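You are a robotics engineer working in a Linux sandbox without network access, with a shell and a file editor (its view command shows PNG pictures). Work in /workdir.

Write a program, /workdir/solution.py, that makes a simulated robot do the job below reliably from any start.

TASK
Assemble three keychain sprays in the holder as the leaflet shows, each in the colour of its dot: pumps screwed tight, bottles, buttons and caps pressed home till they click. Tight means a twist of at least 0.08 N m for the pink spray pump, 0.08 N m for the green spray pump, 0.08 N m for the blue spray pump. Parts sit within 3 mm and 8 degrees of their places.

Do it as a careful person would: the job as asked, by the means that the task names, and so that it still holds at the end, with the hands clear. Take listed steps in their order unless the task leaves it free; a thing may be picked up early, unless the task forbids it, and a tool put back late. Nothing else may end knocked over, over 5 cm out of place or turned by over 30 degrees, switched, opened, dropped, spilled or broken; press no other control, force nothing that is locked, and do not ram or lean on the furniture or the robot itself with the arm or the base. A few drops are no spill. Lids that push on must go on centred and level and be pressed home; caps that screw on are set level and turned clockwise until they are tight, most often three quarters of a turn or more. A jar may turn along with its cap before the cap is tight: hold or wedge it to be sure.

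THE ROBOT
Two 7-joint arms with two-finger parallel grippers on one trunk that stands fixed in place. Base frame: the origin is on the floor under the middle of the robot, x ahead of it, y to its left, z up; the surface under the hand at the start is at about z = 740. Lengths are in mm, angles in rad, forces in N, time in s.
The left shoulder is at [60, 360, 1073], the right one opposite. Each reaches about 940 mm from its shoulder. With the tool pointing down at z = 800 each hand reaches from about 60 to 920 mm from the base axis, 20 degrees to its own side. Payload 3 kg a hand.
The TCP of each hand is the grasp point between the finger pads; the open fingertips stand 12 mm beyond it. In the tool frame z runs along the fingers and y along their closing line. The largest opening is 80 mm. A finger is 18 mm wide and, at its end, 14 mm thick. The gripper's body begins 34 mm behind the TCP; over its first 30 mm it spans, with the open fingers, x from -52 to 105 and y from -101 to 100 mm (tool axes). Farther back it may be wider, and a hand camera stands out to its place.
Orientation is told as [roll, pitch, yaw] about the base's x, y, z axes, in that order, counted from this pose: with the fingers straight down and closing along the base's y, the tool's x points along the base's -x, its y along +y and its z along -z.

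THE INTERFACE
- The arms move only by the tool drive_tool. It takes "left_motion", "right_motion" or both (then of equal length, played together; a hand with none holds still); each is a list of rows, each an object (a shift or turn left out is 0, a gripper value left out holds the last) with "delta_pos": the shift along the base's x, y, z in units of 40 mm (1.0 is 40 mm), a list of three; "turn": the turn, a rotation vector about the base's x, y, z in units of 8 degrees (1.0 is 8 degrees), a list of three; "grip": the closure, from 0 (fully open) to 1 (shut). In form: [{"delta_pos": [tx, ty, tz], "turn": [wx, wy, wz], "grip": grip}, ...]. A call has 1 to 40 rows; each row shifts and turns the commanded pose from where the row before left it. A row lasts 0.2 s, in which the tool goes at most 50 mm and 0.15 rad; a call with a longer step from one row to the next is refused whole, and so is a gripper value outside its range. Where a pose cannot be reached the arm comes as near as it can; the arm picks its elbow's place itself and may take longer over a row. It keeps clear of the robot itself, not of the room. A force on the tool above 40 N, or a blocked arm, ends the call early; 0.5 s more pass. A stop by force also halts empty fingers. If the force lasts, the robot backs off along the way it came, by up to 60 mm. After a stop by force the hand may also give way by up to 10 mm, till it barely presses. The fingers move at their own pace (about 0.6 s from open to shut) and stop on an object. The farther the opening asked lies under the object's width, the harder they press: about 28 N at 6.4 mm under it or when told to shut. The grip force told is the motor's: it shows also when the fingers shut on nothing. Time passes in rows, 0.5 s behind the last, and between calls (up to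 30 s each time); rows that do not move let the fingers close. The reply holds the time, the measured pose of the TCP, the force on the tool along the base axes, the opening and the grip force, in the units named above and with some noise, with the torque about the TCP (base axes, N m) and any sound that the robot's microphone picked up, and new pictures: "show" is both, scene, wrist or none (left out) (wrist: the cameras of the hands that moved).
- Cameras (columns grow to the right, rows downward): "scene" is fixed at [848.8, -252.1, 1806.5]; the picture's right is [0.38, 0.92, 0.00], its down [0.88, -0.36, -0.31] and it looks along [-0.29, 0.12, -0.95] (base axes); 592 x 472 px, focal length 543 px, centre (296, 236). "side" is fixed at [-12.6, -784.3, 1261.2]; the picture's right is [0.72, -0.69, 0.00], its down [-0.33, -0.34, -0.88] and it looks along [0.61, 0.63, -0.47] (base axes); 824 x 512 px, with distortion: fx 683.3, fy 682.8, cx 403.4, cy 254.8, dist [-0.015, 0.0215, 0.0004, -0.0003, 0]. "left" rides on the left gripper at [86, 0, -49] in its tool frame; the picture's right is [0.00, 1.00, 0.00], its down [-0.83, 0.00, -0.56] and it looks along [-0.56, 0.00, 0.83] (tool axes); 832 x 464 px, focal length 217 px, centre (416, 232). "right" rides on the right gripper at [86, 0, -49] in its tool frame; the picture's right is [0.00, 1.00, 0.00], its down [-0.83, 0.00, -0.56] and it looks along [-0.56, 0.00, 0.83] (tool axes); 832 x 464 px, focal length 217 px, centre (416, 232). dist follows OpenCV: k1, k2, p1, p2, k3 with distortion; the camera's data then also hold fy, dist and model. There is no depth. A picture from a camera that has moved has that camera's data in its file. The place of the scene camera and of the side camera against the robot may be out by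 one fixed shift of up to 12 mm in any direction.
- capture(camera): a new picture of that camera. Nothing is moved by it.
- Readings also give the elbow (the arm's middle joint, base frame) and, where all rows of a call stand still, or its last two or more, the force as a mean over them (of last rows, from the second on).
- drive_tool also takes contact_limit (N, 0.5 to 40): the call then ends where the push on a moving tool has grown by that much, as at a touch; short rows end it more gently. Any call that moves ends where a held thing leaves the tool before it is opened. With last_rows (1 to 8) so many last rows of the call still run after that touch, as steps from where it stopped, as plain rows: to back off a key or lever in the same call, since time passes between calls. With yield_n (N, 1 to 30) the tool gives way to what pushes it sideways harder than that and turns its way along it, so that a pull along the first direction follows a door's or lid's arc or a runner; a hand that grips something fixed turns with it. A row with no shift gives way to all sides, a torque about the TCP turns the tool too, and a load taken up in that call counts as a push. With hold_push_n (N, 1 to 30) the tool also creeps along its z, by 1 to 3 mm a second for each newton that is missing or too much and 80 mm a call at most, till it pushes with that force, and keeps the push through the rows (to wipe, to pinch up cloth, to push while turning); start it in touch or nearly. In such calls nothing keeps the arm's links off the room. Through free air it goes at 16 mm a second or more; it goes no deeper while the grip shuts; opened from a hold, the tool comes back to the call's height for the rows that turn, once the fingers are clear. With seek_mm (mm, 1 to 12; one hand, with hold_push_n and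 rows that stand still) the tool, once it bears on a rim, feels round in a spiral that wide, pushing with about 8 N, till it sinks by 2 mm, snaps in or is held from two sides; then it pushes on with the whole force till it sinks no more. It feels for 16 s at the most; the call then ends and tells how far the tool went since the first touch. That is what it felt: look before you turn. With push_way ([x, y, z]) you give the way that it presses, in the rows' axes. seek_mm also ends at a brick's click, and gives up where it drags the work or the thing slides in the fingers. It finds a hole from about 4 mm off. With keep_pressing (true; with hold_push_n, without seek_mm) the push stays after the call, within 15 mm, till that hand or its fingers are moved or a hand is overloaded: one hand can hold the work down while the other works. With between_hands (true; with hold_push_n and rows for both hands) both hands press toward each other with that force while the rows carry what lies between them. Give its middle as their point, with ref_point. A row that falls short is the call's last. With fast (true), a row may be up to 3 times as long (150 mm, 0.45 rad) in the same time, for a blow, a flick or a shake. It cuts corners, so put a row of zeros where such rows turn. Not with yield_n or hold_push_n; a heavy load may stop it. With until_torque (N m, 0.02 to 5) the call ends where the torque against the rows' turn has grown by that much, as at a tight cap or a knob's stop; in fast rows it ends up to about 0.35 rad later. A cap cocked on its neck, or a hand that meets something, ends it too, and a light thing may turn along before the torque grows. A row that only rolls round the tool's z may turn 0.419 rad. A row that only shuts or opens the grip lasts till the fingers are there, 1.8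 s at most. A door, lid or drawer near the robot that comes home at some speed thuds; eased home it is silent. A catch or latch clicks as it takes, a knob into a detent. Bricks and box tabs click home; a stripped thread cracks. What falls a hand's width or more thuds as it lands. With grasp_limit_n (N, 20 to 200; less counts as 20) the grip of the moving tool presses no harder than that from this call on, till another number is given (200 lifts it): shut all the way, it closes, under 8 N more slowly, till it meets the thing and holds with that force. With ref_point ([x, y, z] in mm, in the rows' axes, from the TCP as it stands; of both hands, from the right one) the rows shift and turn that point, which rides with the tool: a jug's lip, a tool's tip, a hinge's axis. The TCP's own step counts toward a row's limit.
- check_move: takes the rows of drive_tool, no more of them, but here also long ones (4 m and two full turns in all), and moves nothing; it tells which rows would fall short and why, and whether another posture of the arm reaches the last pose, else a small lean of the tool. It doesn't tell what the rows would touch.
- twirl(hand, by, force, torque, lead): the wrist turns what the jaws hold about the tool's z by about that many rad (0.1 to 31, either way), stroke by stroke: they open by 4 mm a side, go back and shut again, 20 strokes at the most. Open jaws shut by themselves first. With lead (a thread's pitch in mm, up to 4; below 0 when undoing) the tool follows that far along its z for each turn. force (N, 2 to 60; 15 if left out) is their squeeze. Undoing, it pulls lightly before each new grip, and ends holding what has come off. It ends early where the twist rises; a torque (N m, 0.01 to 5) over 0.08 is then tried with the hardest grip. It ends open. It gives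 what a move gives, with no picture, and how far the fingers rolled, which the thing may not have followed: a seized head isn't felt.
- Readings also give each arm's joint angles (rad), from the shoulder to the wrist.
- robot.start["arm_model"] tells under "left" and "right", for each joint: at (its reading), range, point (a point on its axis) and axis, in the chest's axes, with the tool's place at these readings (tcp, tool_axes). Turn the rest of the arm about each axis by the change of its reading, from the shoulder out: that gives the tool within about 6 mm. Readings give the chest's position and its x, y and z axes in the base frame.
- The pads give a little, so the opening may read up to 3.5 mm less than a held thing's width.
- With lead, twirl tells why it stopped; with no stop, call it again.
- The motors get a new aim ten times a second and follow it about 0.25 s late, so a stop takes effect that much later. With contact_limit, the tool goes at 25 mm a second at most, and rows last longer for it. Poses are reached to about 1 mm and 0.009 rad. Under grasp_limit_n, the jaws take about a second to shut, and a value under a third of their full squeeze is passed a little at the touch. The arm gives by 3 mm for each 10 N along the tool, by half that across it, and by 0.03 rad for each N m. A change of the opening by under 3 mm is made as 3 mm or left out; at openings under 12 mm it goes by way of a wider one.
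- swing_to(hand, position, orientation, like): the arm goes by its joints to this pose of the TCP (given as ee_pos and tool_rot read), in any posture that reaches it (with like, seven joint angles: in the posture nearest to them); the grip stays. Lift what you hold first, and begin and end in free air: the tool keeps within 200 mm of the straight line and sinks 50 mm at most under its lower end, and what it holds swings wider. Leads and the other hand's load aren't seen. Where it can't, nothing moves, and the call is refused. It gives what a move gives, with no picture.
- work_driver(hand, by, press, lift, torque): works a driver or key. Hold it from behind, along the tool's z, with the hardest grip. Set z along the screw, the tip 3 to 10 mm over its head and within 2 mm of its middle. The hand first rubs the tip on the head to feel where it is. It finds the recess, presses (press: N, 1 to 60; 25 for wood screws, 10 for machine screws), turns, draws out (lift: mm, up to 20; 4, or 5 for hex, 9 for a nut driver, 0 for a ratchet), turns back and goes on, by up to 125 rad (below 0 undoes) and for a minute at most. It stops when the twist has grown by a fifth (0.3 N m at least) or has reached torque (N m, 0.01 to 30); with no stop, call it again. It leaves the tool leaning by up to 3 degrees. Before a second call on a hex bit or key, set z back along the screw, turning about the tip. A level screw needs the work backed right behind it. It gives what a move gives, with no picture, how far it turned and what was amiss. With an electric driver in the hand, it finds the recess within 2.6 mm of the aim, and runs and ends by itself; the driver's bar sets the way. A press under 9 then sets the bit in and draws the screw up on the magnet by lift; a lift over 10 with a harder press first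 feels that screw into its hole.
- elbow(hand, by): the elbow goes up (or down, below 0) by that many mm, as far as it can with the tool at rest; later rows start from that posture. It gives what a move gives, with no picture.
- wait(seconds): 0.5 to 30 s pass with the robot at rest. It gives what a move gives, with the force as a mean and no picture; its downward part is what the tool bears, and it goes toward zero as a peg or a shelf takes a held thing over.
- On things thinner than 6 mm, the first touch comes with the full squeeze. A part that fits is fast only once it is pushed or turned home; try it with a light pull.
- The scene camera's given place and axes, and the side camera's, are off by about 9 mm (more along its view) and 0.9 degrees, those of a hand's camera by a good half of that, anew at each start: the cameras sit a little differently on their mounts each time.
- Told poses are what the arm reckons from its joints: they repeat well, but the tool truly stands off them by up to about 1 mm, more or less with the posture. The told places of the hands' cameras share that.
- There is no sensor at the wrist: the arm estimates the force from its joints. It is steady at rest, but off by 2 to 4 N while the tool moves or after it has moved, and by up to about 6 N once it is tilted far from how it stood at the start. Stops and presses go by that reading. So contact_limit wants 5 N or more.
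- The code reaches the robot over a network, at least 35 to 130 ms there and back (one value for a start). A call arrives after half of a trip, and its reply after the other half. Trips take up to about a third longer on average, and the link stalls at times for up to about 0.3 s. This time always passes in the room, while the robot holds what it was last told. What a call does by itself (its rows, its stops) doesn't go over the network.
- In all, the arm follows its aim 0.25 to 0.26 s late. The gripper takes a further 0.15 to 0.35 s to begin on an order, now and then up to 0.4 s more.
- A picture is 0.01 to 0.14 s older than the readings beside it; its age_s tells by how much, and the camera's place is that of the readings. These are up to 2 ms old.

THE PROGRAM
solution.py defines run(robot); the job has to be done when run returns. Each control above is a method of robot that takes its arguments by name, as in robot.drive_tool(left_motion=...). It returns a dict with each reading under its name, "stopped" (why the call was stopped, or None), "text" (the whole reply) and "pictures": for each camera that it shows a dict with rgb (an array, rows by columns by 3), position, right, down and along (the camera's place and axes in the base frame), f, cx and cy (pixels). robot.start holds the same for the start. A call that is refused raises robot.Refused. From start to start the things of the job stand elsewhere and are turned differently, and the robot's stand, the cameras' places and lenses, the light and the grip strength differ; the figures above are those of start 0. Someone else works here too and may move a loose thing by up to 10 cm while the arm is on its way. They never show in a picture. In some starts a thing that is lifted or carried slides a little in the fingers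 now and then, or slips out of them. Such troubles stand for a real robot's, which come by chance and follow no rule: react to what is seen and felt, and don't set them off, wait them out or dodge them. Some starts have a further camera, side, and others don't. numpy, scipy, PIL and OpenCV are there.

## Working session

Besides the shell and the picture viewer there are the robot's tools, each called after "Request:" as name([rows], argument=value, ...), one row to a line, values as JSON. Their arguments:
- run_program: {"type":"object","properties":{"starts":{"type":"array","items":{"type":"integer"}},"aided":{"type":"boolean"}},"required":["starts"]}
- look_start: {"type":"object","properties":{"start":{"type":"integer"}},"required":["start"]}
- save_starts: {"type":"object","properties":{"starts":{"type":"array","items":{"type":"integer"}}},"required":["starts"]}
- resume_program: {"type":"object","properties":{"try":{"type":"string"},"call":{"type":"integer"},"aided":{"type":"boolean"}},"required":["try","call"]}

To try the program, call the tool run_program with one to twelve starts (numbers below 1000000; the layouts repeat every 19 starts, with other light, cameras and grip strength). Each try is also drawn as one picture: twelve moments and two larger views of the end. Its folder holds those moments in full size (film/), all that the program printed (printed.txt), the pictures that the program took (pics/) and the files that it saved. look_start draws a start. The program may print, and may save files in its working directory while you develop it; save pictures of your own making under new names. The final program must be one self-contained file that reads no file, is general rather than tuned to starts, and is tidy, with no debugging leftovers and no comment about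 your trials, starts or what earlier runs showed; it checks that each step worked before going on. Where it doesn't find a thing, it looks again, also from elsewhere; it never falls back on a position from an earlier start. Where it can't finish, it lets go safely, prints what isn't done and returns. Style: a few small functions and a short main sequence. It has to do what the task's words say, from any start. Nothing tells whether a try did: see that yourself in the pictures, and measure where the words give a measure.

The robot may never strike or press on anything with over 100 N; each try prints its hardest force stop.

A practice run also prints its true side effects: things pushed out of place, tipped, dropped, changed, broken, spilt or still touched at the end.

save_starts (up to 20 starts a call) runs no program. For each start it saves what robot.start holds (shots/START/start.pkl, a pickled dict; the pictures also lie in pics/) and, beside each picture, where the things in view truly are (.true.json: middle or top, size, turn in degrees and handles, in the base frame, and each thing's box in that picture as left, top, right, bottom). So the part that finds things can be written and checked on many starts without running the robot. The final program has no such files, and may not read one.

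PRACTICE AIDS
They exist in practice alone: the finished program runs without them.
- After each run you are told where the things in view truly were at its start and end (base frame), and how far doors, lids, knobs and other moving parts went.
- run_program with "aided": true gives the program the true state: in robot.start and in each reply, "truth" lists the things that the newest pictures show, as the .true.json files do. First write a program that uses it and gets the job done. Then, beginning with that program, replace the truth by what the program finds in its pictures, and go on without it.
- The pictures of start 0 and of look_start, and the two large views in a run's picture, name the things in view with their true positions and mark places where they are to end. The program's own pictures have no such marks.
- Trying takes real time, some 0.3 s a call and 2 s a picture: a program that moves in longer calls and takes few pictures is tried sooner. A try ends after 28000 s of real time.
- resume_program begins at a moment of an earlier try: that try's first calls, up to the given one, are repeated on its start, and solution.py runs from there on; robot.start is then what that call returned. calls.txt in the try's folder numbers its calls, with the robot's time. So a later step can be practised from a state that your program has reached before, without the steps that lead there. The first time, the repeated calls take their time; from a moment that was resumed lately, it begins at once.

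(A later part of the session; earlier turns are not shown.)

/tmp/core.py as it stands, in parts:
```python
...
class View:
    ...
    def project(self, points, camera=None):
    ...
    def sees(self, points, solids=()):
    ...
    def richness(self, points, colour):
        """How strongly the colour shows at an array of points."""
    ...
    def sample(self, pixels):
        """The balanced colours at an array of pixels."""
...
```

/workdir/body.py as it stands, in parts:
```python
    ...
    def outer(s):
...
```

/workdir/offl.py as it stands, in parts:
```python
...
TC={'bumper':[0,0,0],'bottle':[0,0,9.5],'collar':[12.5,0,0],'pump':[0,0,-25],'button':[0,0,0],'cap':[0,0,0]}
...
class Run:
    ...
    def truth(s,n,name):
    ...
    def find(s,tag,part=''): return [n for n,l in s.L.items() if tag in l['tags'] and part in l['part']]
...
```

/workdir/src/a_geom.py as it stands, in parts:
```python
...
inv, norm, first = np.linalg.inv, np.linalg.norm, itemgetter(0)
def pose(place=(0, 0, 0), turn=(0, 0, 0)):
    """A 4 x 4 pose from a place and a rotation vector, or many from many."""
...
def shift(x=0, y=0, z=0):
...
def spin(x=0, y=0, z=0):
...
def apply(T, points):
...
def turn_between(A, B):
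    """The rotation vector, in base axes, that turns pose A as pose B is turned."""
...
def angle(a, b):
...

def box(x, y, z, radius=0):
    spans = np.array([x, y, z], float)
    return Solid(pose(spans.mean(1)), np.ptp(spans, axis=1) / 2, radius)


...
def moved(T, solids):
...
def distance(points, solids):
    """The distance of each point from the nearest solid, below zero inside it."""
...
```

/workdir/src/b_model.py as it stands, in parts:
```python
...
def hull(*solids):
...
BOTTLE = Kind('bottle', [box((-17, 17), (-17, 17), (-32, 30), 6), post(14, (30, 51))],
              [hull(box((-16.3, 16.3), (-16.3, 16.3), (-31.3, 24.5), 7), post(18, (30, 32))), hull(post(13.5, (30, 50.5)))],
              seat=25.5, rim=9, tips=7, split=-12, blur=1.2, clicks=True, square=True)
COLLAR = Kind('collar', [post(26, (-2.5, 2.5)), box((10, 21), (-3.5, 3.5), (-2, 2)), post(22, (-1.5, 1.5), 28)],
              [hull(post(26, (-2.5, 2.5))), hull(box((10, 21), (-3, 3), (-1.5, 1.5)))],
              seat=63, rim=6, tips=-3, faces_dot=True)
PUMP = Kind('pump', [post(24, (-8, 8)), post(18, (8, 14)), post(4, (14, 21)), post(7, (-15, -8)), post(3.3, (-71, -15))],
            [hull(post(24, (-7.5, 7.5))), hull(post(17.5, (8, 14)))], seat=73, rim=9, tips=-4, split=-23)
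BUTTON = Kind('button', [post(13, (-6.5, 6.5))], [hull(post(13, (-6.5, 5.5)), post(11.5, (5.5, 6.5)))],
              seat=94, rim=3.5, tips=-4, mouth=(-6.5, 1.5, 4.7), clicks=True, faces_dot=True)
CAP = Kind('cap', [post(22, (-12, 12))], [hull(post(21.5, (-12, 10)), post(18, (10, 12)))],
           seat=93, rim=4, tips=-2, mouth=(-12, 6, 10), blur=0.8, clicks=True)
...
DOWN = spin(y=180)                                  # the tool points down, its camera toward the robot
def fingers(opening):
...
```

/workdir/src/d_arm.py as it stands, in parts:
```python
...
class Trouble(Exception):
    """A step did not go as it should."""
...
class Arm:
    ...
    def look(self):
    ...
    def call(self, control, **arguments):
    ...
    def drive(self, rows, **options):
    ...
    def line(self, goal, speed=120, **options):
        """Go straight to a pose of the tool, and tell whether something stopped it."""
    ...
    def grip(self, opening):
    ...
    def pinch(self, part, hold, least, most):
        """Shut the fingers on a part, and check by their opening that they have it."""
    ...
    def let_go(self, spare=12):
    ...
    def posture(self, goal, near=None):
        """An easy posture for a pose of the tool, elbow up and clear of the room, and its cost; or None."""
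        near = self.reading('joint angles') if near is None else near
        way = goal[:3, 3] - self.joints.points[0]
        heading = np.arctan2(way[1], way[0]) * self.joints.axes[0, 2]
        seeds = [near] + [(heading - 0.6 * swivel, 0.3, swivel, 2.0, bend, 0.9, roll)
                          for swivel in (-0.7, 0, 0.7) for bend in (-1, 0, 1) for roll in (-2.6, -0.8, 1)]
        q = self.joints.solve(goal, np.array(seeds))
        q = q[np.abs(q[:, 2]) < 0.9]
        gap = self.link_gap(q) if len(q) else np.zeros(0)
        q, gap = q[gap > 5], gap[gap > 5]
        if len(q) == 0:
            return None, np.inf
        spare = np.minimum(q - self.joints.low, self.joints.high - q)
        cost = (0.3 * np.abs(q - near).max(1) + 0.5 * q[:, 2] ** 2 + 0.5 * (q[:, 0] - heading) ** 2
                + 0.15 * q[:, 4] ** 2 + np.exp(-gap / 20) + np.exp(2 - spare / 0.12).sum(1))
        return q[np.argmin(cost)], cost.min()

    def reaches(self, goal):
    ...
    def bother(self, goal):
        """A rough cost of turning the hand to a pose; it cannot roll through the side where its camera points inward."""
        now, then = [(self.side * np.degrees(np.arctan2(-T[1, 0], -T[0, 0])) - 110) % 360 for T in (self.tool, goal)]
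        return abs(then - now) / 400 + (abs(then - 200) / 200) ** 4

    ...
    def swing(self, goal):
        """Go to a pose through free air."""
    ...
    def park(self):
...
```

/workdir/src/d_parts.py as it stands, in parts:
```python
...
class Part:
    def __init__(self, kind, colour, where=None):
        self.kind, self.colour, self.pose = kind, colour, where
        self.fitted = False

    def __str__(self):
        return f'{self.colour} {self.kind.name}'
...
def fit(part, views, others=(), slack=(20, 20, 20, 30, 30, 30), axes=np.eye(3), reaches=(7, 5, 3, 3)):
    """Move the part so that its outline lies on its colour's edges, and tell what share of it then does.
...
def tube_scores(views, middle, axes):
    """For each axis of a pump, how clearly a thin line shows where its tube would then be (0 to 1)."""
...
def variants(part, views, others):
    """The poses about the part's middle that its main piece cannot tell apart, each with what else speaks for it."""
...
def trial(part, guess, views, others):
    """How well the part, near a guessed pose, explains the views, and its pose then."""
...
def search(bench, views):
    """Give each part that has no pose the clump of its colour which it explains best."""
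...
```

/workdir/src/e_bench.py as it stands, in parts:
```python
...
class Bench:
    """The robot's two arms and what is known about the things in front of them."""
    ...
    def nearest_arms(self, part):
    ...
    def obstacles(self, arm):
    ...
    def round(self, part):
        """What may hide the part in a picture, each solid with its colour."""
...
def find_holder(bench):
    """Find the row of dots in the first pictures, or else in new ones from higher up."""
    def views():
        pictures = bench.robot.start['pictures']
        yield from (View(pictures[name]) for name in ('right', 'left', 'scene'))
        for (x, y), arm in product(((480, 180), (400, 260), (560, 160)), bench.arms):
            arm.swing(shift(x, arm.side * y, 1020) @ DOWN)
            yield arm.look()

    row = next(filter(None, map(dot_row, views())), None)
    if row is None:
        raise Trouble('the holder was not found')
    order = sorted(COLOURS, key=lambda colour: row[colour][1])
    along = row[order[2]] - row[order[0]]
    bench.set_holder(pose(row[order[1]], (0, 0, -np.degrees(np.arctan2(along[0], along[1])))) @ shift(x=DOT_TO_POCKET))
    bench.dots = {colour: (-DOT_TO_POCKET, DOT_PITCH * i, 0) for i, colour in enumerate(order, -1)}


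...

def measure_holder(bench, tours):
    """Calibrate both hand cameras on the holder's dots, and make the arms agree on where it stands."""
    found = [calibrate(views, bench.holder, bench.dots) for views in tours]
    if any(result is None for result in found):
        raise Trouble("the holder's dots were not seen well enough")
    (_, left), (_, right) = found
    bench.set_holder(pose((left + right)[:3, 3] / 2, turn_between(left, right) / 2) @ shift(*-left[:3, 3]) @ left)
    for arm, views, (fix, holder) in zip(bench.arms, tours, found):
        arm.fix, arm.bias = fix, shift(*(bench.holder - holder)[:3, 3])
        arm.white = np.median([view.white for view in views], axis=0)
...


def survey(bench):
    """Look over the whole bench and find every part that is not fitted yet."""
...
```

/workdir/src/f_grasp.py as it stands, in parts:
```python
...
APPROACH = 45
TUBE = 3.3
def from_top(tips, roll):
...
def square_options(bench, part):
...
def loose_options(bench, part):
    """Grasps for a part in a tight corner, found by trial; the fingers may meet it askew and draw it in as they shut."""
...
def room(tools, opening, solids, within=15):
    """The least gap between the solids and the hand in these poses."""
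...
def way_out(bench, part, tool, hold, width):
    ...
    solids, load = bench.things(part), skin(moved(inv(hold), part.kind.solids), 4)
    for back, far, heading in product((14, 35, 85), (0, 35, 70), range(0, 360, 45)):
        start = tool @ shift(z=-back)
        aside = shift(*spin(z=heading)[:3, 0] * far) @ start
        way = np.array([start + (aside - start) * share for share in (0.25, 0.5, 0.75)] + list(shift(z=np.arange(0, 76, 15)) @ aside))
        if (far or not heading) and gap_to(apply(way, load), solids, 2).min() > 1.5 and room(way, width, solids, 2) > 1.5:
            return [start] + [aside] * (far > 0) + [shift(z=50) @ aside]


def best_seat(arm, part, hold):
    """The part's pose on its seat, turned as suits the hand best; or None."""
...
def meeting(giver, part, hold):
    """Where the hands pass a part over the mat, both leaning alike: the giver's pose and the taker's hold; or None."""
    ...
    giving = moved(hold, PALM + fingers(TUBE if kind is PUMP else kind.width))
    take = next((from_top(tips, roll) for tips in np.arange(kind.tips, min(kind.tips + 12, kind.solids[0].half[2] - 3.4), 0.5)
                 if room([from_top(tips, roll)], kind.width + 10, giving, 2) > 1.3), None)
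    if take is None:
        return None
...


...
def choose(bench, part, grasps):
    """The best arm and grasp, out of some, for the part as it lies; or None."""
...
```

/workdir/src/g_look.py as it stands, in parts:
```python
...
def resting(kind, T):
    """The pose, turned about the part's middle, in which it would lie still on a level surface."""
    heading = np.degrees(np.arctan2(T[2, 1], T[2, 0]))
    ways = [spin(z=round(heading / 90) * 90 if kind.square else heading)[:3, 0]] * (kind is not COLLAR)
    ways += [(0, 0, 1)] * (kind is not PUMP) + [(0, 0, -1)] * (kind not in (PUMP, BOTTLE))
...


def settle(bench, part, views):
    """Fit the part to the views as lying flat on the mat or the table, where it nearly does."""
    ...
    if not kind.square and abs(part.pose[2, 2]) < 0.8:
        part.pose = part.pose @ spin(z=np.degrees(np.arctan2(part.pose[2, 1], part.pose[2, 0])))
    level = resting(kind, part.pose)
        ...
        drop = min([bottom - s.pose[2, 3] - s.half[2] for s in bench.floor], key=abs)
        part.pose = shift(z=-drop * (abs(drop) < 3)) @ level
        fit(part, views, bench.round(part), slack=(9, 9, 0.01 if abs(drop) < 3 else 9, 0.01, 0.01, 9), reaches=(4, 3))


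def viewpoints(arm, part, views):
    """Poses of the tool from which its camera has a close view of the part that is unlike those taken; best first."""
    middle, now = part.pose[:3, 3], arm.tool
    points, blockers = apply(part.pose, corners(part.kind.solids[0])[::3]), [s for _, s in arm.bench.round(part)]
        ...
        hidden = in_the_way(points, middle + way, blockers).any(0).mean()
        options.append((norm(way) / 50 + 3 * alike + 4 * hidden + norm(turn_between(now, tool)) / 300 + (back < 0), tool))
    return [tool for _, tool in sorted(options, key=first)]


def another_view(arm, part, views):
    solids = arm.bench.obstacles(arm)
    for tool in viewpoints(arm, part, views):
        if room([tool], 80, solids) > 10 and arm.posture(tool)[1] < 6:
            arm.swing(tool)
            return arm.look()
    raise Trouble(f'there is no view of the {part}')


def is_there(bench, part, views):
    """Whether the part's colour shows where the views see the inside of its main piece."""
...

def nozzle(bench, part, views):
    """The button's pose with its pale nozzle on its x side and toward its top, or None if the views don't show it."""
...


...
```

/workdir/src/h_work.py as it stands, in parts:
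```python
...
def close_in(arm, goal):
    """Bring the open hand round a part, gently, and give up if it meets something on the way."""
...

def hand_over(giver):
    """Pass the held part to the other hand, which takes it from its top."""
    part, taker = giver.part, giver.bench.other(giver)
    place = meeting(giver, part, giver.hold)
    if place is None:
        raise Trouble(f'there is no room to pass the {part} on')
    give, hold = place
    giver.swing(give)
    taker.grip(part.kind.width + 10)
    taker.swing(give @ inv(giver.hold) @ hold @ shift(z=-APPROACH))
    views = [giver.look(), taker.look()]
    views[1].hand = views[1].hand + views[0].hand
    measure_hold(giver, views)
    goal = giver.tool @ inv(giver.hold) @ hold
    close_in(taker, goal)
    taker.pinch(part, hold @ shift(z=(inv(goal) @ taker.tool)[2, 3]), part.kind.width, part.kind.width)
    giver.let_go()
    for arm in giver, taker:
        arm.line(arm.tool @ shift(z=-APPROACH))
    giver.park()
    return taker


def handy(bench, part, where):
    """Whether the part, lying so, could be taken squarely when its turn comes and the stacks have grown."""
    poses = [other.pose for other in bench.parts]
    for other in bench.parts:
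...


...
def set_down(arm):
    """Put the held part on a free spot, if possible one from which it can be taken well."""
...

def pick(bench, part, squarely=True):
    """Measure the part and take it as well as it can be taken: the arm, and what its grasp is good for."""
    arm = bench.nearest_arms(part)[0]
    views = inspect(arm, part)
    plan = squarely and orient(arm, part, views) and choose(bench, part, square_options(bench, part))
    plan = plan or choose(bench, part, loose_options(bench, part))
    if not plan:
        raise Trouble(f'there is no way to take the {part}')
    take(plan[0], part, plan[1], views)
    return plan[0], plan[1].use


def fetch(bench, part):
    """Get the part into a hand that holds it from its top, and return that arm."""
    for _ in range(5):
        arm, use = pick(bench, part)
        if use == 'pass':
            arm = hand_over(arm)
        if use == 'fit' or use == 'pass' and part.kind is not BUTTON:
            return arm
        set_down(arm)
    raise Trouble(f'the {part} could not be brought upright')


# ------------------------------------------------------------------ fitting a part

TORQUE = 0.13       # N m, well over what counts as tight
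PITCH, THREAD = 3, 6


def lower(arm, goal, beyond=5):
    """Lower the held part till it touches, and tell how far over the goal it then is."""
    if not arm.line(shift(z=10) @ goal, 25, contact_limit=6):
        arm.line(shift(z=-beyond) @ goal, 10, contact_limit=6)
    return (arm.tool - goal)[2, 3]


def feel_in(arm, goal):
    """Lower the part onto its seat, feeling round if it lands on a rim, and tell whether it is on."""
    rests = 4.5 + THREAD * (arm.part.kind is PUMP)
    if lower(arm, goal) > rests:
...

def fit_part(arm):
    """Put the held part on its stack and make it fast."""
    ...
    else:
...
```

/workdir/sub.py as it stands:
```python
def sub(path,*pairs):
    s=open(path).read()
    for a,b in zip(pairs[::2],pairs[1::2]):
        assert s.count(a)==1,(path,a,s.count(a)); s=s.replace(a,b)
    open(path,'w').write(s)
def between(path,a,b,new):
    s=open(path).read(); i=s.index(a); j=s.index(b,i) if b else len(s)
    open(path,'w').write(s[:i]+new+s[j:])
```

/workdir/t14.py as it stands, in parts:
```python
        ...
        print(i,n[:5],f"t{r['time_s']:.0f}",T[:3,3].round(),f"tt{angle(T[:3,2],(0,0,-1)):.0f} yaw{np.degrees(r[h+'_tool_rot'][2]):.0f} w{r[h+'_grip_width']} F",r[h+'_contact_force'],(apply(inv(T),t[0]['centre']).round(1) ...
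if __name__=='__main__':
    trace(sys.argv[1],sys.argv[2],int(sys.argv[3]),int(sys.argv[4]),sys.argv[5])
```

```bash
cd /workdir; python - <<'EOF'
from sub import *
sub('src/f_grasp.py',"""    take = next((from_top(tips, roll) for tips in np.arange(kind.tips, min(kind.tips + 12, kind.solids[0].half[2] - 3.4), 0.5)
                 if room([from_top(tips, roll)], kind.width + 10, giving, 2) > 1.3), None)
""","""    takes = from_top(np.arange(max(kind.tips, kind.split + 1.5), kind.solids[0].half[2] - 3, 0.5)[:24], roll)
    take = next((take for take in takes if room([take], kind.width + 10, giving, 2) > 1.3), None)
""")
sub('src/g_look.py',"""        part.pose = shift(z=-drop * (abs(drop) < 3)) @ level
        fit(part, views, bench.round(part), slack=(9, 9, 0.01 if abs(drop) < 3 else 9, 0.01, 0.01, 9), reaches=(4, 3))
""","""        part.pose = shift(z=-drop * (drop < 3)) @ level
        fit(part, views, bench.round(part), slack=(9, 9, 0.01 if drop < 3 else 9, 0.01, 0.01, 9), reaches=(4, 3))
""",
"""norm(turn_between(now, tool)) / 300 + (back < 0), tool))""","""arm.bother(tool) + (back < 0), tool))""",
"middle, now = part.pose[:3, 3], arm.tool","middle = part.pose[:3, 3]",
"""def another_view(arm, part, views):
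    solids = arm.bench.obstacles(arm)
    for tool in viewpoints(arm, part, views):
        if room([tool], 80, solids) > 10 and arm.posture(tool)[1] < 6:
            arm.swing(tool)
            return arm.look()
    raise Trouble(f'there is no view of the {part}')
""","""def view_from(arm, tools):
    \"\"\"A picture from the first of the poses that the arm can take.\"\"\"
    arm.grip(80)
    for tool in tools:
        if room([tool], 80, arm.bench.obstacles(arm)) > 10 and arm.reaches(tool):
            arm.swing(tool)
            return arm.look()
    raise Trouble(f'the {arm.name} arm finds no place to look from')


def side_view(arm):
    \"\"\"A picture by the other arm of the held part, from the side on which a swivel in the fingers shows.\"\"\"
    other, lower_end = arm.bench.other(arm), apply(arm.tool @ inv(arm.hold), (0, 0, -20))
    closing = np.degrees(np.arctan2(arm.tool[1, 1], arm.tool[0, 1]))
    tools = [shift(*lower_end) @ spin(z=closing + side + aside) @ shift(-back, 0, height) @ DOWN
             for back, height in ((140, 20), (175, 45), (210, 70)) for aside in (30, -30, 10, -10) for side in (0, 180)]
    view = view_from(other, sorted(tools, key=lambda tool: other.side * (lower_end - tool[:3, 3])[1] > 20))
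    other.park()
    return view
""")
between('src/g_look.py','def nozzle(',None,'''def hollow(bench, part, views):
    """How sure the views are (-1 to 1) that a cup's open end is where its pose has it, and not at its other end."""
    end, hole, lip = part.kind.mouth
    ring = spin(z=np.arange(0, 360, 90 if part.kind.square else 30))[:, :3, 0]
    total = weight = 0
    for view, sign in product(views, (1, -1)):
        points = apply(part.pose, np.array([ring * r + (0, 0, sign * end) for r in (lip, hole, hole / 2)]))
        facing = np.cos(np.radians(angle(view.eye - points[2, 0], points[0].mean(0) - part.pose[:3, 3])))
        if facing > 0.4 and view.sees(points.reshape(-1, 3), [s for _, s in bench.round(part)]).all():
            light = np.log(view.sample(view.project(points)).mean(-1) + 8)
            total += sign * facing * np.clip((light[0].mean() - light[1:].mean()) / 0.15 - 1, -1, 1)
            weight += facing
    return total / (weight + 0.5)


def nozzle(part, view, others):
    """How far from the button's x its pale nozzle shows in a view, and how well the view faces it (0 if it isn't seen)."""
    part = Part(part.kind, part.colour, part.pose)
    fit(part, [view], others, slack=(1, 1, 0.1, 0.1, 0.1, 0.1), axes=view.camera[:3, :3], reaches=(3, 3))
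    eye = apply(inv(part.pose), view.eye)
    turns = np.degrees(np.arctan2(eye[1], eye[0])) + np.arange(-66, 67, 2)
    rich = view.richness(apply(part.pose @ spin(z=turns), [(6.5, 0, z) for z in (0, 0.7, 1.4, 2.1, 2.8, 3.5)]), part.colour)
    pale = ndimage.uniform_filter(np.clip(1 - rich / np.quantile(rich, 0.7), 0, 1), 3).max(1)
    spots = ndimage.label(pale > 0.6 * pale.max())[0]
    spot = spots == spots[np.argmax(pale)]
    turn = np.average(turns[spot], weights=pale[spot] - 0.59 * pale.max() + 1e-9)
    nozzle.info = round(pale.max(), 2)
    return turn, (pale.max() > 0.5 and not spot[[0, -1]].any()) * np.cos(np.radians(turn - turns.mean()))


def orient(arm, part, views):
    """Settle which end of a cup is its top, and where an upright button's nozzle points; tell whether that is sure."""
    bench = arm.bench
    while part.kind.mouth:
        sure = hollow(bench, part, views)
        hollow.info = round(sure, 2)
        part.pose = part.pose @ spin(x=180 * (sure < 0))
        if abs(sure) > 0.35:
            if part.kind is not BUTTON or part.pose[2, 2] < 0.7:
                break
            turn, seen = max((nozzle(part, view, bench.round(part)) for view in views), key=itemgetter(1))
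            if seen:
                part.pose = part.pose @ spin(z=turn)
                break
        if len(views) == 6:
            return False
        views.append(view_from(arm, viewpoints(arm, part, views)))
        settle(bench, part, views)
    return True


def inspect(arm, part):
    """Measure from close by how the part lies, following it if it has been moved, and return the views."""
    bench = arm.bench
    bench.other(arm).park()
    for _ in range(2):
        views = []
        for _ in range(2):
            views.append(view_from(arm, viewpoints(arm, part, views)))
        middle, starts = part.pose[:3, 3], [part.pose]
        if part.kind in (BUTTON, CAP):
            starts += [shift(*middle)] + [pose(middle, (0, 0, yaw)) @ spin(y=90) for yaw in range(0, 180, 30)]
        share, part.pose = max([trial(part, T, views, bench.round(part)) for T in starts], key=first)
        part.share = share
        if share > 0.4 and is_there(bench, part, views):
            settle(bench, part, views)
            return views
        part.pose = None
        search(bench, views)
        if part.pose is None:
            break
    raise Trouble(f'the {part} is not where it was')


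def measure_hold(arm, views):
    """Measure how the part sits in the fingers, in which it may have slid or swivelled; tell how far it has moved."""
    kind, tool, others, results = arm.part.kind, arm.tool, arm.bench.round(arm.part), []
    for view in views:
        view.hand = view.hand + moved(tool, fingers(arm.width))
    ray = apply(inv(tool), views[0].eye) - inv(arm.hold)[:3, 3]
    axes = (tool @ spin(y=np.degrees(np.arctan2(ray[0], ray[2]))))[:3, :3]
    for swivel in (0, 12, -12, 24, -24):
        held = Part(kind, arm.part.colour, tool @ spin(y=swivel) @ inv(arm.hold))
        if kind is COLLAR:
            held.pose = variants(held, views, others)[0][0]
        share = fit(held, views, others, (4, 0.5, 4 if views[1:] else 0.4, 0.2, 2, 0.2), axes, (9, 7, 5, 3, 3))
        results.append((share - abs(swivel) / 200, held.pose))
    share, held.pose = max(results, key=first)
    if share < 0.3:
        raise Trouble(f'the {held} does not show in the hand')
    if kind is PUMP and arm.width > 2 * TUBE:
        middle = held.pose[:3, 3]
        poses = pose(middle, np.outer(np.arange(-15, 15.5, 0.5), tool[:3, 1])) @ shift(*-middle) @ held.pose
        scores = tube_scores([(views[-1], [], [])], middle, poses[:, :3, 2])
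        plain = np.flatnonzero(scores > 0.85 * scores.max())
        measure_hold.tube = scores.round(2)
        held.pose = poses[int(np.median(plain))] if scores.max() > 0.3 else held.pose
    if kind is COLLAR:
        fit(held, views, others, (0.5, 0.5, 0.5, 0.2, 0.2, 9), tool[:3, :3], (4, 3))
    if kind is BUTTON and held.pose[2, 2] > 0.8 and not views[1:]:
        turn, seen = nozzle(held, views[0], others)
        held.pose = held.pose @ spin(z=turn * (seen > 0))
    points = hull(*kind.solids)
    before, arm.hold = arm.hold, inv(held.pose) @ tool
    measure_hold.info = share, arm.hold, before
    return norm(apply(inv(arm.hold), points) - apply(inv(before), points), axis=1).max()
''')
between('src/h_work.py','def measure_hold','def handy','''def hand_over(giver):
    """Pass the held part to the other hand, which takes it from its top."""
    part, taker = giver.part, giver.bench.other(giver)
    for _ in range(3):
        place = meeting(giver, part, giver.hold)
        if place is None:
            raise Trouble(f'there is no room to pass the {part} on')
        give, hold = place
        giver.swing(give)
        taker.grip(part.kind.width + 10)
        taker.swing(give @ inv(giver.hold) @ hold @ shift(z=-APPROACH - 10))
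        if measure_hold(giver, [giver.look(), taker.look()]) < 5:
            break
        taker.park()
    hold = (meeting(giver, part, giver.hold) or place)[1]
    goal = giver.tool @ inv(giver.hold) @ hold
    close_in(taker, goal)
    taker.pinch(part, hold @ shift(z=(inv(goal) @ taker.tool)[2, 3]), part.kind.width, part.kind.width)
    giver.let_go()
    for arm in giver, taker:
        arm.line(arm.tool @ shift(z=-APPROACH))
    giver.park()
    return taker


''')
between('src/h_work.py','def pick(',None,'''def pick(bench, part, squarely=True):
    """Measure the part and take it, or else a neighbour that is in the way: the arm, and what its grasp is good for."""
    arm = bench.nearest_arms(part)[0]
    views = inspect(arm, part)
    plan = squarely and orient(arm, part, views) and choose(bench, part, square_options(bench, part))
    plan = plan or choose(bench, part, loose_options(bench, part))
    if plan:
        take(plan[0], part, plan[1], views)
        return plan[0], plan[1].use
    loose = [other for other in bench.parts if other is not part and not other.fitted and other.pose is not None]
    if not (squarely and loose):
        raise Trouble(f'there is no way to take the {part}')
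    return pick(bench, min(loose, key=lambda other: distance(part.pose[None, :3, 3], other.solids())[0]), False)


def fetch(bench, part):
    """Get the part into a hand that holds it from its top, and return that arm."""
    for _ in range(5):
        arm, use = pick(bench, part)
        if use == 'pass':
            arm = hand_over(arm)
        if use == 'fit' or use == 'pass' and part.kind is not BUTTON:
            return arm
        set_down(arm)
    raise Trouble(f'the {part} could not be brought upright')


# ------------------------------------------------------------------ fitting a part

TORQUE = 0.14       # N m, well over what counts as tight
PITCH, THREAD = 3, 6


def lower(arm, goal, beyond=5):
    """Lower the hand till it touches, and tell how far over the goal it then is."""
    if (arm.tool - goal)[2, 3] < 14 or not arm.line(shift(z=12) @ goal, 25, contact_limit=6):
        arm.line(shift(z=-beyond) @ goal, 10, contact_limit=6)
    return (arm.tool - goal)[2, 3]


def feel_in(arm, goal):
    """Lower the part onto its seat; where it lands on a rim, try again a little aside. Tell whether it is on."""
    clicks = arm.bench.clicks
    for x, y in ((0, 0), (1.7, 0), (-1.7, 0), (0, 1.7), (0, -1.7), (3.4, 0), (-3.4, 0)):
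        aim = shift(*goal[:2, :2] @ (x, y)) @ goal
        if x or y:
            arm.line(shift(z=4) @ arm.tool, 30)
            arm.line(shift(z=(arm.tool - aim)[2, 3]) @ aim, 30)
        if lower(arm, aim) < arm.part.kind.rim or arm.bench.clicks > clicks:
            return True
    return False


def put_on(arm):
    """Bring the held part over its stack, see how it sits in the fingers, and lower it on."""
    bench, part = arm.bench, arm.part
    stack = [s for other in bench.parts if other.fitted and other.colour == part.colour for s in other.solids()]
    rise = hull(bench.fixtures[0], *stack)[:, 2].max() - hull(*moved(bench.seat(part), part.kind.solids))[:, 2].min()

    def goal():
        seat = best_seat(arm, part, arm.hold)
        if seat is None:
            raise Trouble(f'the {part} cannot be brought to its seat')
        return seat @ arm.hold

    arm.swing(shift(z=rise + 35) @ goal())
    for _ in range(2):
        measure_hold(arm, [arm.look()] + ([side_view(arm)] if part.kind in (BOTTLE, PUMP) else []))
        arm.swing(shift(z=rise + 12) @ (aim := goal()))
        if feel_in(arm, aim):
            return
        arm.line(shift(z=rise + 35) @ aim, 60)
    raise Trouble(f'the {part} does not go on')


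def press(arm, clicks, pushes):
    """Push down harder and harder till there has been a click, and tell whether there has."""
    for push in pushes:
        if arm.bench.clicks <= clicks:
            arm.drive([{}] * 6, hold_push_n=push, push_way=[0, 0, -1])
    return arm.bench.clicks > clicks


def press_with_fingertips(arm, part, clicks):
    top = hull(*part.solids())[:, 2].max()
    goal = shift(*part.pose[:2, 3], top + 12) @ spin(z=heading(-arm.tool[:3, 0])) @ DOWN
    arm.grip(0)
    arm.line(shift(z=15) @ goal)
    lower(arm, goal)
    clicked = press(arm, clicks, (16, 24, 32))
    arm.line(shift(z=45) @ goal)
    return clicked


def screw_tight(arm, part):
    """Grip the pump anew, upright, turn it till the twist is there, and tell whether it has come down its thread."""
    goal = shift(*part.pose[:2, 3], part.pose[2, 3] + part.kind.tips + 12) @ spin(z=heading(-arm.tool[:3, 0])) @ DOWN
    arm.line(shift(z=THREAD) @ goal, 30)
    for _ in range(3):
        reply = arm.call('twirl', hand=arm.name, by=15, force=20, torque=TORQUE, lead=PITCH)
        if reply['stopped']:
            return 'twist' in reply['stopped'] and (arm.tool - goal)[2, 3] < THREAD / 2
    return False


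def sits_well(arm, part):
    """Whether the part shows on its seat, and a collar's ring toward the dot; it is given the pose that shows."""
    bench, seat, view = arm.bench, part.pose, arm.look()
    if not is_there(bench, part, [view]):
        raise Trouble(f'the {part} is not on its seat')
    if part.kind is COLLAR:
        part.pose = variants(part, [view], [])[0][0]
        fit(part, [view], bench.round(part), slack=(1, 1, 0.1, 0.1, 0.1, 9), reaches=(4, 3))
    return angle(part.pose[:3, 0], seat[:3, 0]) < 5


def fit_part(arm):
    """Put the held part on its stack and make it fast."""
    part, clicks = arm.part, arm.bench.clicks
    put_on(arm)
    fast = not part.kind.clicks or press(arm, clicks, (12, 17, 22))
    arm.let_go()
    part.pose = arm.bench.seat(part)
    if part.kind is PUMP:
        fast = screw_tight(arm, part)
    arm.line(shift(z=50) @ arm.tool)
    if not (fast or part.kind.clicks and press_with_fingertips(arm, part, clicks)):
        raise Trouble(f'the {part} is not fast')
    part.fitted = sits_well(arm, part)


# ------------------------------------------------------------------ the job

def back_off(arm):
    """Free the hand: draw it back along its fingers, put down what it holds, and park it."""
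    if arm.part is None and arm.width < 12:
        arm.grip(14)
    if room([arm.tool], arm.width, arm.bench.obstacles(arm), 30) < 30:
        arm.line(arm.tool @ shift(z=-APPROACH - 15), 60)
    if arm.part:
        set_down(arm)
    arm.park()


def next_step(bench):
    """Clear one part out of a corner that the stacks would shut, or else fit the next one."""
    loose = [part for part in bench.parts if not part.fitted]
    due = [part for part in loose if part.kind is loose[0].kind and part.pose is not None]
    if not due:
        raise Trouble(f'the {loose[0]} was not found')
    for part in loose:
        if part.pose is not None and part.chances:
            part.chances -= 1
            if not handy(bench, part, part.pose):
                set_down(pick(bench, part, squarely=False)[0])
            part.chances = 0
    part = next((part for part in due if choose(bench, part, square_options(bench, part))), due[0])
    fit_part(fetch(bench, part))


def attempt(bench, step, *arguments):
    try:
        step(*arguments)
    except (Trouble, bench.robot.Refused) as trouble:
        print(f'Trouble: {trouble}')


def assemble(bench):
    survey(bench)
    for _ in range(2 * len(bench.parts)):
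        if not all(part.fitted for part in bench.parts):
            next_step(bench)


def run(robot):
    bench = Bench(robot)
    for _ in range(20):
        attempt(bench, assemble, bench)
        for arm in sorted(bench.arms, key=lambda arm: arm.part is not None):
            attempt(bench, back_off, arm)
        if all(part.fitted for part in bench.parts):
            return
    print('Not done:', ', '.join(str(part) for part in bench.parts if not part.fitted))
''')
sub('src/d_parts.py',"        self.fitted = False\n","        self.fitted = False\n        self.chances = 2        # to move it out of a tight corner before its turn\n")
sub('src/a_geom.py',"def box(x,","""def heading(way):
    return np.degrees(np.arctan2(way[1], way[0]))


def box(x,""")
sub('src/g_look.py',"""    heading = np.degrees(np.arctan2(T[2, 1], T[2, 0]))
    ways = [spin(z=round(heading / 90) * 90 if kind.square else heading)[:3, 0]]""","""    ways = [spin(z=round(heading(T[2]) / 90) * 90 if kind.square else heading(T[2]))[:3, 0]]""",
"spin(z=np.degrees(np.arctan2(part.pose[2, 1], part.pose[2, 0])))","spin(z=heading(part.pose[2]))",
"    closing = np.degrees(np.arctan2(arm.tool[1, 1], arm.tool[0, 1]))\n","","closing + side + aside","heading(arm.tool[:3, 1]) + side + aside",
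"""    eye = apply(inv(part.pose), view.eye)
    turns = np.degrees(np.arctan2(eye[1], eye[0])) + np""","""    turns = heading(apply(inv(part.pose), view.eye)) + np""")
sub('src/d_arm.py',"""        way = goal[:3, 3] - self.joints.points[0]
        heading = np.arctan2(way[1], way[0]) * self.joints.axes[0, 2]
        seeds = [near] + [(heading - 0.6""","""        toward = np.radians(heading(goal[:3, 3] - self.joints.points[0])) * self.joints.axes[0, 2]
        seeds = [near] + [(toward - 0.6""","(q[:, 0] - heading)","(q[:, 0] - toward)",
"np.degrees(np.arctan2(-T[1, 0], -T[0, 0]))","heading(-T[:3, 0])")
sub('src/e_bench.py',"(0, 0, -np.degrees(np.arctan2(along[0], along[1])))","(0, 0, heading(along) - 90)")
sub('src/f_grasp.py',"for back, far, heading in","for back, far, turn in","spin(z=heading)[:3, 0]","spin(z=turn)[:3, 0]","(far or not heading)","(far or not turn)")
EOF
cat > t16.py <<'EOF'
from offl import *
import offl
from multiprocessing import Pool
def one(d):
    R=Run(d); out=[]
    for n in sorted(R.find('hand_over')+R.find('fit_part')):
        b=R.bench(n); G=[a for a in b.arms if a.part]
        if not G: continue
        g=G[0]; p=g.part
        if 'hand_over' in R.L[n]['tags']:
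            if R.L[n]['arm']==g.name: continue
            V=[R.view(n-1),R.view(n)]; tag='pass'
        else: V=[R.view(n)]; tag='fit '
        t=R.truth(n,str(p))
        if t is None or (tag=='fit ' and p.kind in (BOTTLE,PUMP)): continue
        def e():
            T=g.tool@inv(g.hold); x=(apply(T,TC[p.kind.name])-t['centre'])@g.tool[:3,:3]
            return f"{x.round(1)} t{angle(T[:3,2],(0,0,1))-t['tilt']:.0f}"+(f" y{(heading(T[:3,0])-t['yaw']+90*(p.kind is BUTTON)+180)%360-180:.0f}" if p.kind.faces_dot else '')
        a=e()
        try: m=measure_hold(g,V); out.append(f'{d[-2:]} {n} {tag} {p} {a} -> {e()} sh {measure_hold.info[0]:.2f} m {m:.1f}')
        except Trouble as x: out.append(f'{d[-2:]} {n} {p} {x}')
    return out
if __name__=='__main__':
  with Pool(2,maxtasksperchild=1) as P: O=sum(P.map(one,sorted(glob.glob('runs/'+sys.argv[1]+'*'))),[])
  print('\n'.join(sorted([' '.join(o.split()) for o in O],key=lambda o:(o.split()[4],o.split()[2]))))
EOF
export OMP_NUM_THREADS=1 OPENBLAS_NUM_THREADS=1; time python t16.py 012
```

```text
20 217 pass pink bottle [-2.3 0.7 -4.6] t-7 -> [0.2 0.3 0.5] t-1 sh 0.65 m 10.2
20 273 pass pink bottle [-0.1 -0.3 -0.2] t-1 -> [-0.1 -0.4 0.4] t-1 sh 0.58 m 0.9
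20 307 pass green bottle [-1.4 0.6 0.2] t-0 -> [-0.2 0.3 0.9] t0 sh 0.62 m 1.6
20 564 pass blue bottle [0.1 1. 1. ] t-1 -> [0.7 0.7 0.7] t-0 sh 0.61 m 1.3
23 234 pass pink bottle [-0.8 -1.2 4.1] t-1 -> [-1.4 -0.9 1.4] t-2 sh 0.55 m 3.3
26 180 pass pink bottle [ 1.8 -0.5 2.9] t-3 -> [ 0.2 -1.1 1.7] t-1 sh 0.57 m 3.7
26 312 pass green bottle [1.3 0.1 2. ] t-3 -> [-0.2 -0.3 1.2] t-0 sh 0.58 m 3.8
26 346 pass blue bottle [-1.4 0.5 0.4] t-0 -> [-0.3 -0.3 0.6] t2 sh 0.62 m 2.2
31 177 pass pink bottle [0.5 0.4 4. ] t-1 -> [ 1.9 -0.2 -0.2] t1 sh 0.58 m 6.2
31 212 pass green bottle [ -0.8 -0.3 -13.8] t-20 -> [-0.1 -1.1 1.1] t-0 sh 0.44 m 29.4
31 269 pass green bottle [0.3 0.2 2.2] t-1 -> [ 1.4 -0.3 0.3] t0 sh 0.57 m 3.1
31 311 pass blue bottle [-0.2 -0.9 3.7] t2 -> [ 0.5 -1.3 0.5] t0 sh 0.64 m 4.7
20 147 fit pink bumper [ 0.2 0.1 -0.1] t0 -> [-0.5 0.7 -0.4] t2 sh 0.68 m 1.7
20 168 fit green bumper [-0.8 0.6 -0.1] t-1 -> [-0.7 0.7 0.7] t2 sh 0.68 m 1.9
20 191 fit blue bumper [-0.8 0.7 -0.6] t0 -> [-0.3 0.9 0.8] t3 sh 0.71 m 2.5
23 119 fit pink bumper [ 1.1 -0.3 -4.5] t-1 -> [ 2.5 -0.6 -1.8] t5 sh 0.44 m 5.6
23 140 fit green bumper [ 0.9 -0.6 -0. ] t-1 -> [ 0.9 -0.9 0.7] t-0 sh 0.68 m 1.2
23 162 fit blue bumper [-0.5 -0.8 -0.6] t-1 -> [-0.2 0. 0.4] t1 sh 0.61 m 2.0
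26 62 fit pink bumper [ 0.1 1.5 -0.7] t0 -> [-0.4 0.5 -1. ] t4 sh 0.52 m 2.4
26 86 fit green bumper [ 0.9 -1. 0.4] t0 -> [-0. -0.5 -0.3] t3 sh 0.70 m 2.4
26 107 fit blue bumper [-0.2 -1.2 1.4] t0 -> [-1.4 -1. 0.4] t2 sh 0.67 m 2.5
31 105 fit pink bumper [ 0.4 -0.3 2. ] t-1 -> [-0.1 -0.7 1.9] t1 sh 0.62 m 1.2
31 129 fit green bumper [ 1.1 -0.3 0.6] t0 -> [ 0.7 -0.4 0.7] t3 sh 0.69 m 1.7
31 151 fit blue bumper [1.4 0.5 0.6] t0 -> [1.3 0.1 1.2] t3 sh 0.68 m 1.8
26 665 fit pink button [ 1.1 -0. 0.5] t0 y4 -> [ 1.5 -0.1 1.3] t0 y5 sh 0.49 m 1.0
26 692 fit green button [ 1.5 -0.9 0.3] t0 y8 -> [ 2. -1. 1.3] t0 y8 sh 0.47 m 1.1
31 854 fit pink button [-2.6 -0.3 0.8] t0 y-9 -> [-1.5 -0.7 2.4] t0 y-9 sh 0.37 m 2.0
31 860 fit pink button [-2.2 -0.6 1.3] t-1 y-8 -> [-1.2 -0.9 2.7] t-1 y-8 sh 0.38 m 1.8
31 866 fit pink button [-2.1 -0.1 0.8] t-1 y-8 -> [-1. -0.5 2.4] t-1 y-8 sh 0.35 m 2.0
31 922 fit pink button [ 0. -0.2 0.6] t0 y5 -> [ 0.5 -0.5 1.3] t0 y5 sh 0.39 m 1.0
31 801 pass pink button [3.3 0.7 2.5] t1 y-119 -> [4.3 0.2 0.2] t1 y-119 sh 0.33 m 2.6
31 949 pass green button [1.6 0.5 0.4] t-15 y-180 -> [-0.4 0.8 2.9] t-14 y-180 sh 0.40 m 3.2
26 810 fit pink cap [0.8 0.2 1. ] t0 -> [ 1.1 -0.1 1.4] t0 sh 0.64 m 0.6
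26 817 fit pink cap [0.9 0. 0.8] t0 -> [1.2 0.1 1.3] t0 sh 0.64 m 0.7
26 824 fit pink cap [0.7 0.2 1.7] t0 -> [ 0.7 -0. 1.8] t0 sh 0.63 m 0.2
26 879 fit pink cap [ 0.6 -1.9 1.1] t0 -> [ 0.7 -1.5 1.3] t0 sh 0.64 m 0.4
26 886 fit pink cap [ 0.6 -0.9 1.5] t0 -> [ 0.8 -0.6 1.7] t0 sh 0.64 m 0.3
26 893 fit pink cap [ 1.1 -1.1 0.8] t0 -> [ 1.1 -0.9 0.9] t0 sh 0.63 m 0.3
26 948 fit pink cap [ 0.6 -0.9 0.4] t0 -> [ 1.1 -0.8 1.2] t0 sh 0.64 m 1.0
26 955 fit pink cap [ 1. -1. 0.3] t0 -> [ 1.5 -1. 1.1] t0 sh 0.64 m 0.9
26 962 fit pink cap [ 1.2 -1.4 1.4] t0 -> [ 1.4 -1.2 1.7] t0 sh 0.64 m 0.4
20 596 fit pink collar [ 0.1 -0.8 1. ] t0 y-2 -> [-0.3 0.7 1. ] t0 y2 sh 0.62 m 3.3
20 618 fit green collar [ 2.1 -6.6 0. ] t-1 y33 -> [0.4 0.2 0.9] t-1 y-1 sh 0.60 m 22.4
20 641 fit blue collar [-0.5 -0.9 1.2] t-1 y-2 -> [-0.9 0.5 1.1] t-1 y1 sh 0.61 m 3.0
26 378 fit pink collar [-1.2 -0.1 0.3] t-1 y0 -> [-1.6 -0.8 0.3] t-1 y3 sh 0.51 m 1.7
26 401 fit green collar [ 0.3 -0. 0.8] t0 y0 -> [0.4 0.5 1.1] t0 y0 sh 0.55 m 0.8
26 422 fit blue collar [-1.4 -1. 0.5] t0 y0 -> [-1.7 -0.8 0.4] t0 y2 sh 0.68 m 1.0
31 343 fit pink collar [ 0.9 -1.4 1.1] t0 y1 -> [ 0.6 -1.4 1.1] t1 y3 sh 0.52 m 1.1
31 365 fit green collar [0.3 0.4 1.6] t0 y2 -> [ 0.2 -1.4 1.6] t1 y2 sh 0.61 m 2.0
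31 387 fit blue collar [-0.2 0.6 1.6] t0 y-1 -> [-0.1 -0. 1.8] t0 y-0 sh 0.57 m 0.8
26 448 pass pink pump [ 1.3 0.1 -0.4] t-1 -> [ 0.7 -0.1 0.4] t-1 sh 0.66 m 1.0
26 536 pass green pump [1. 0.2 0.3] t0 -> [2.2 0.2 0.3] t-0 sh 0.52 m 1.4
26 633 pass blue pump [ 0.8 0.7 -0.4] t-0 -> [0.4 0.4 0.3] t-0 sh 0.63 m 1.1
31 458 pass pink pump [-0.9 0.9 -0.3] t1 -> [ 1.1 0.8 -0.1] t0 sh 0.67 m 2.1
31 544 pass green pump [1. 0.4 0.5] t1 -> [4.6 0.4 0.6] t0 sh 0.60 m 3.7
31 583 pass blue pump [ 0.3 0.2 -2.9] t-6 -> [1.7 0.1 0.9] t-4 sh 0.54 m 6.0
real	0m7.191s
user	0m10.856s
sys	0m1.255s
```

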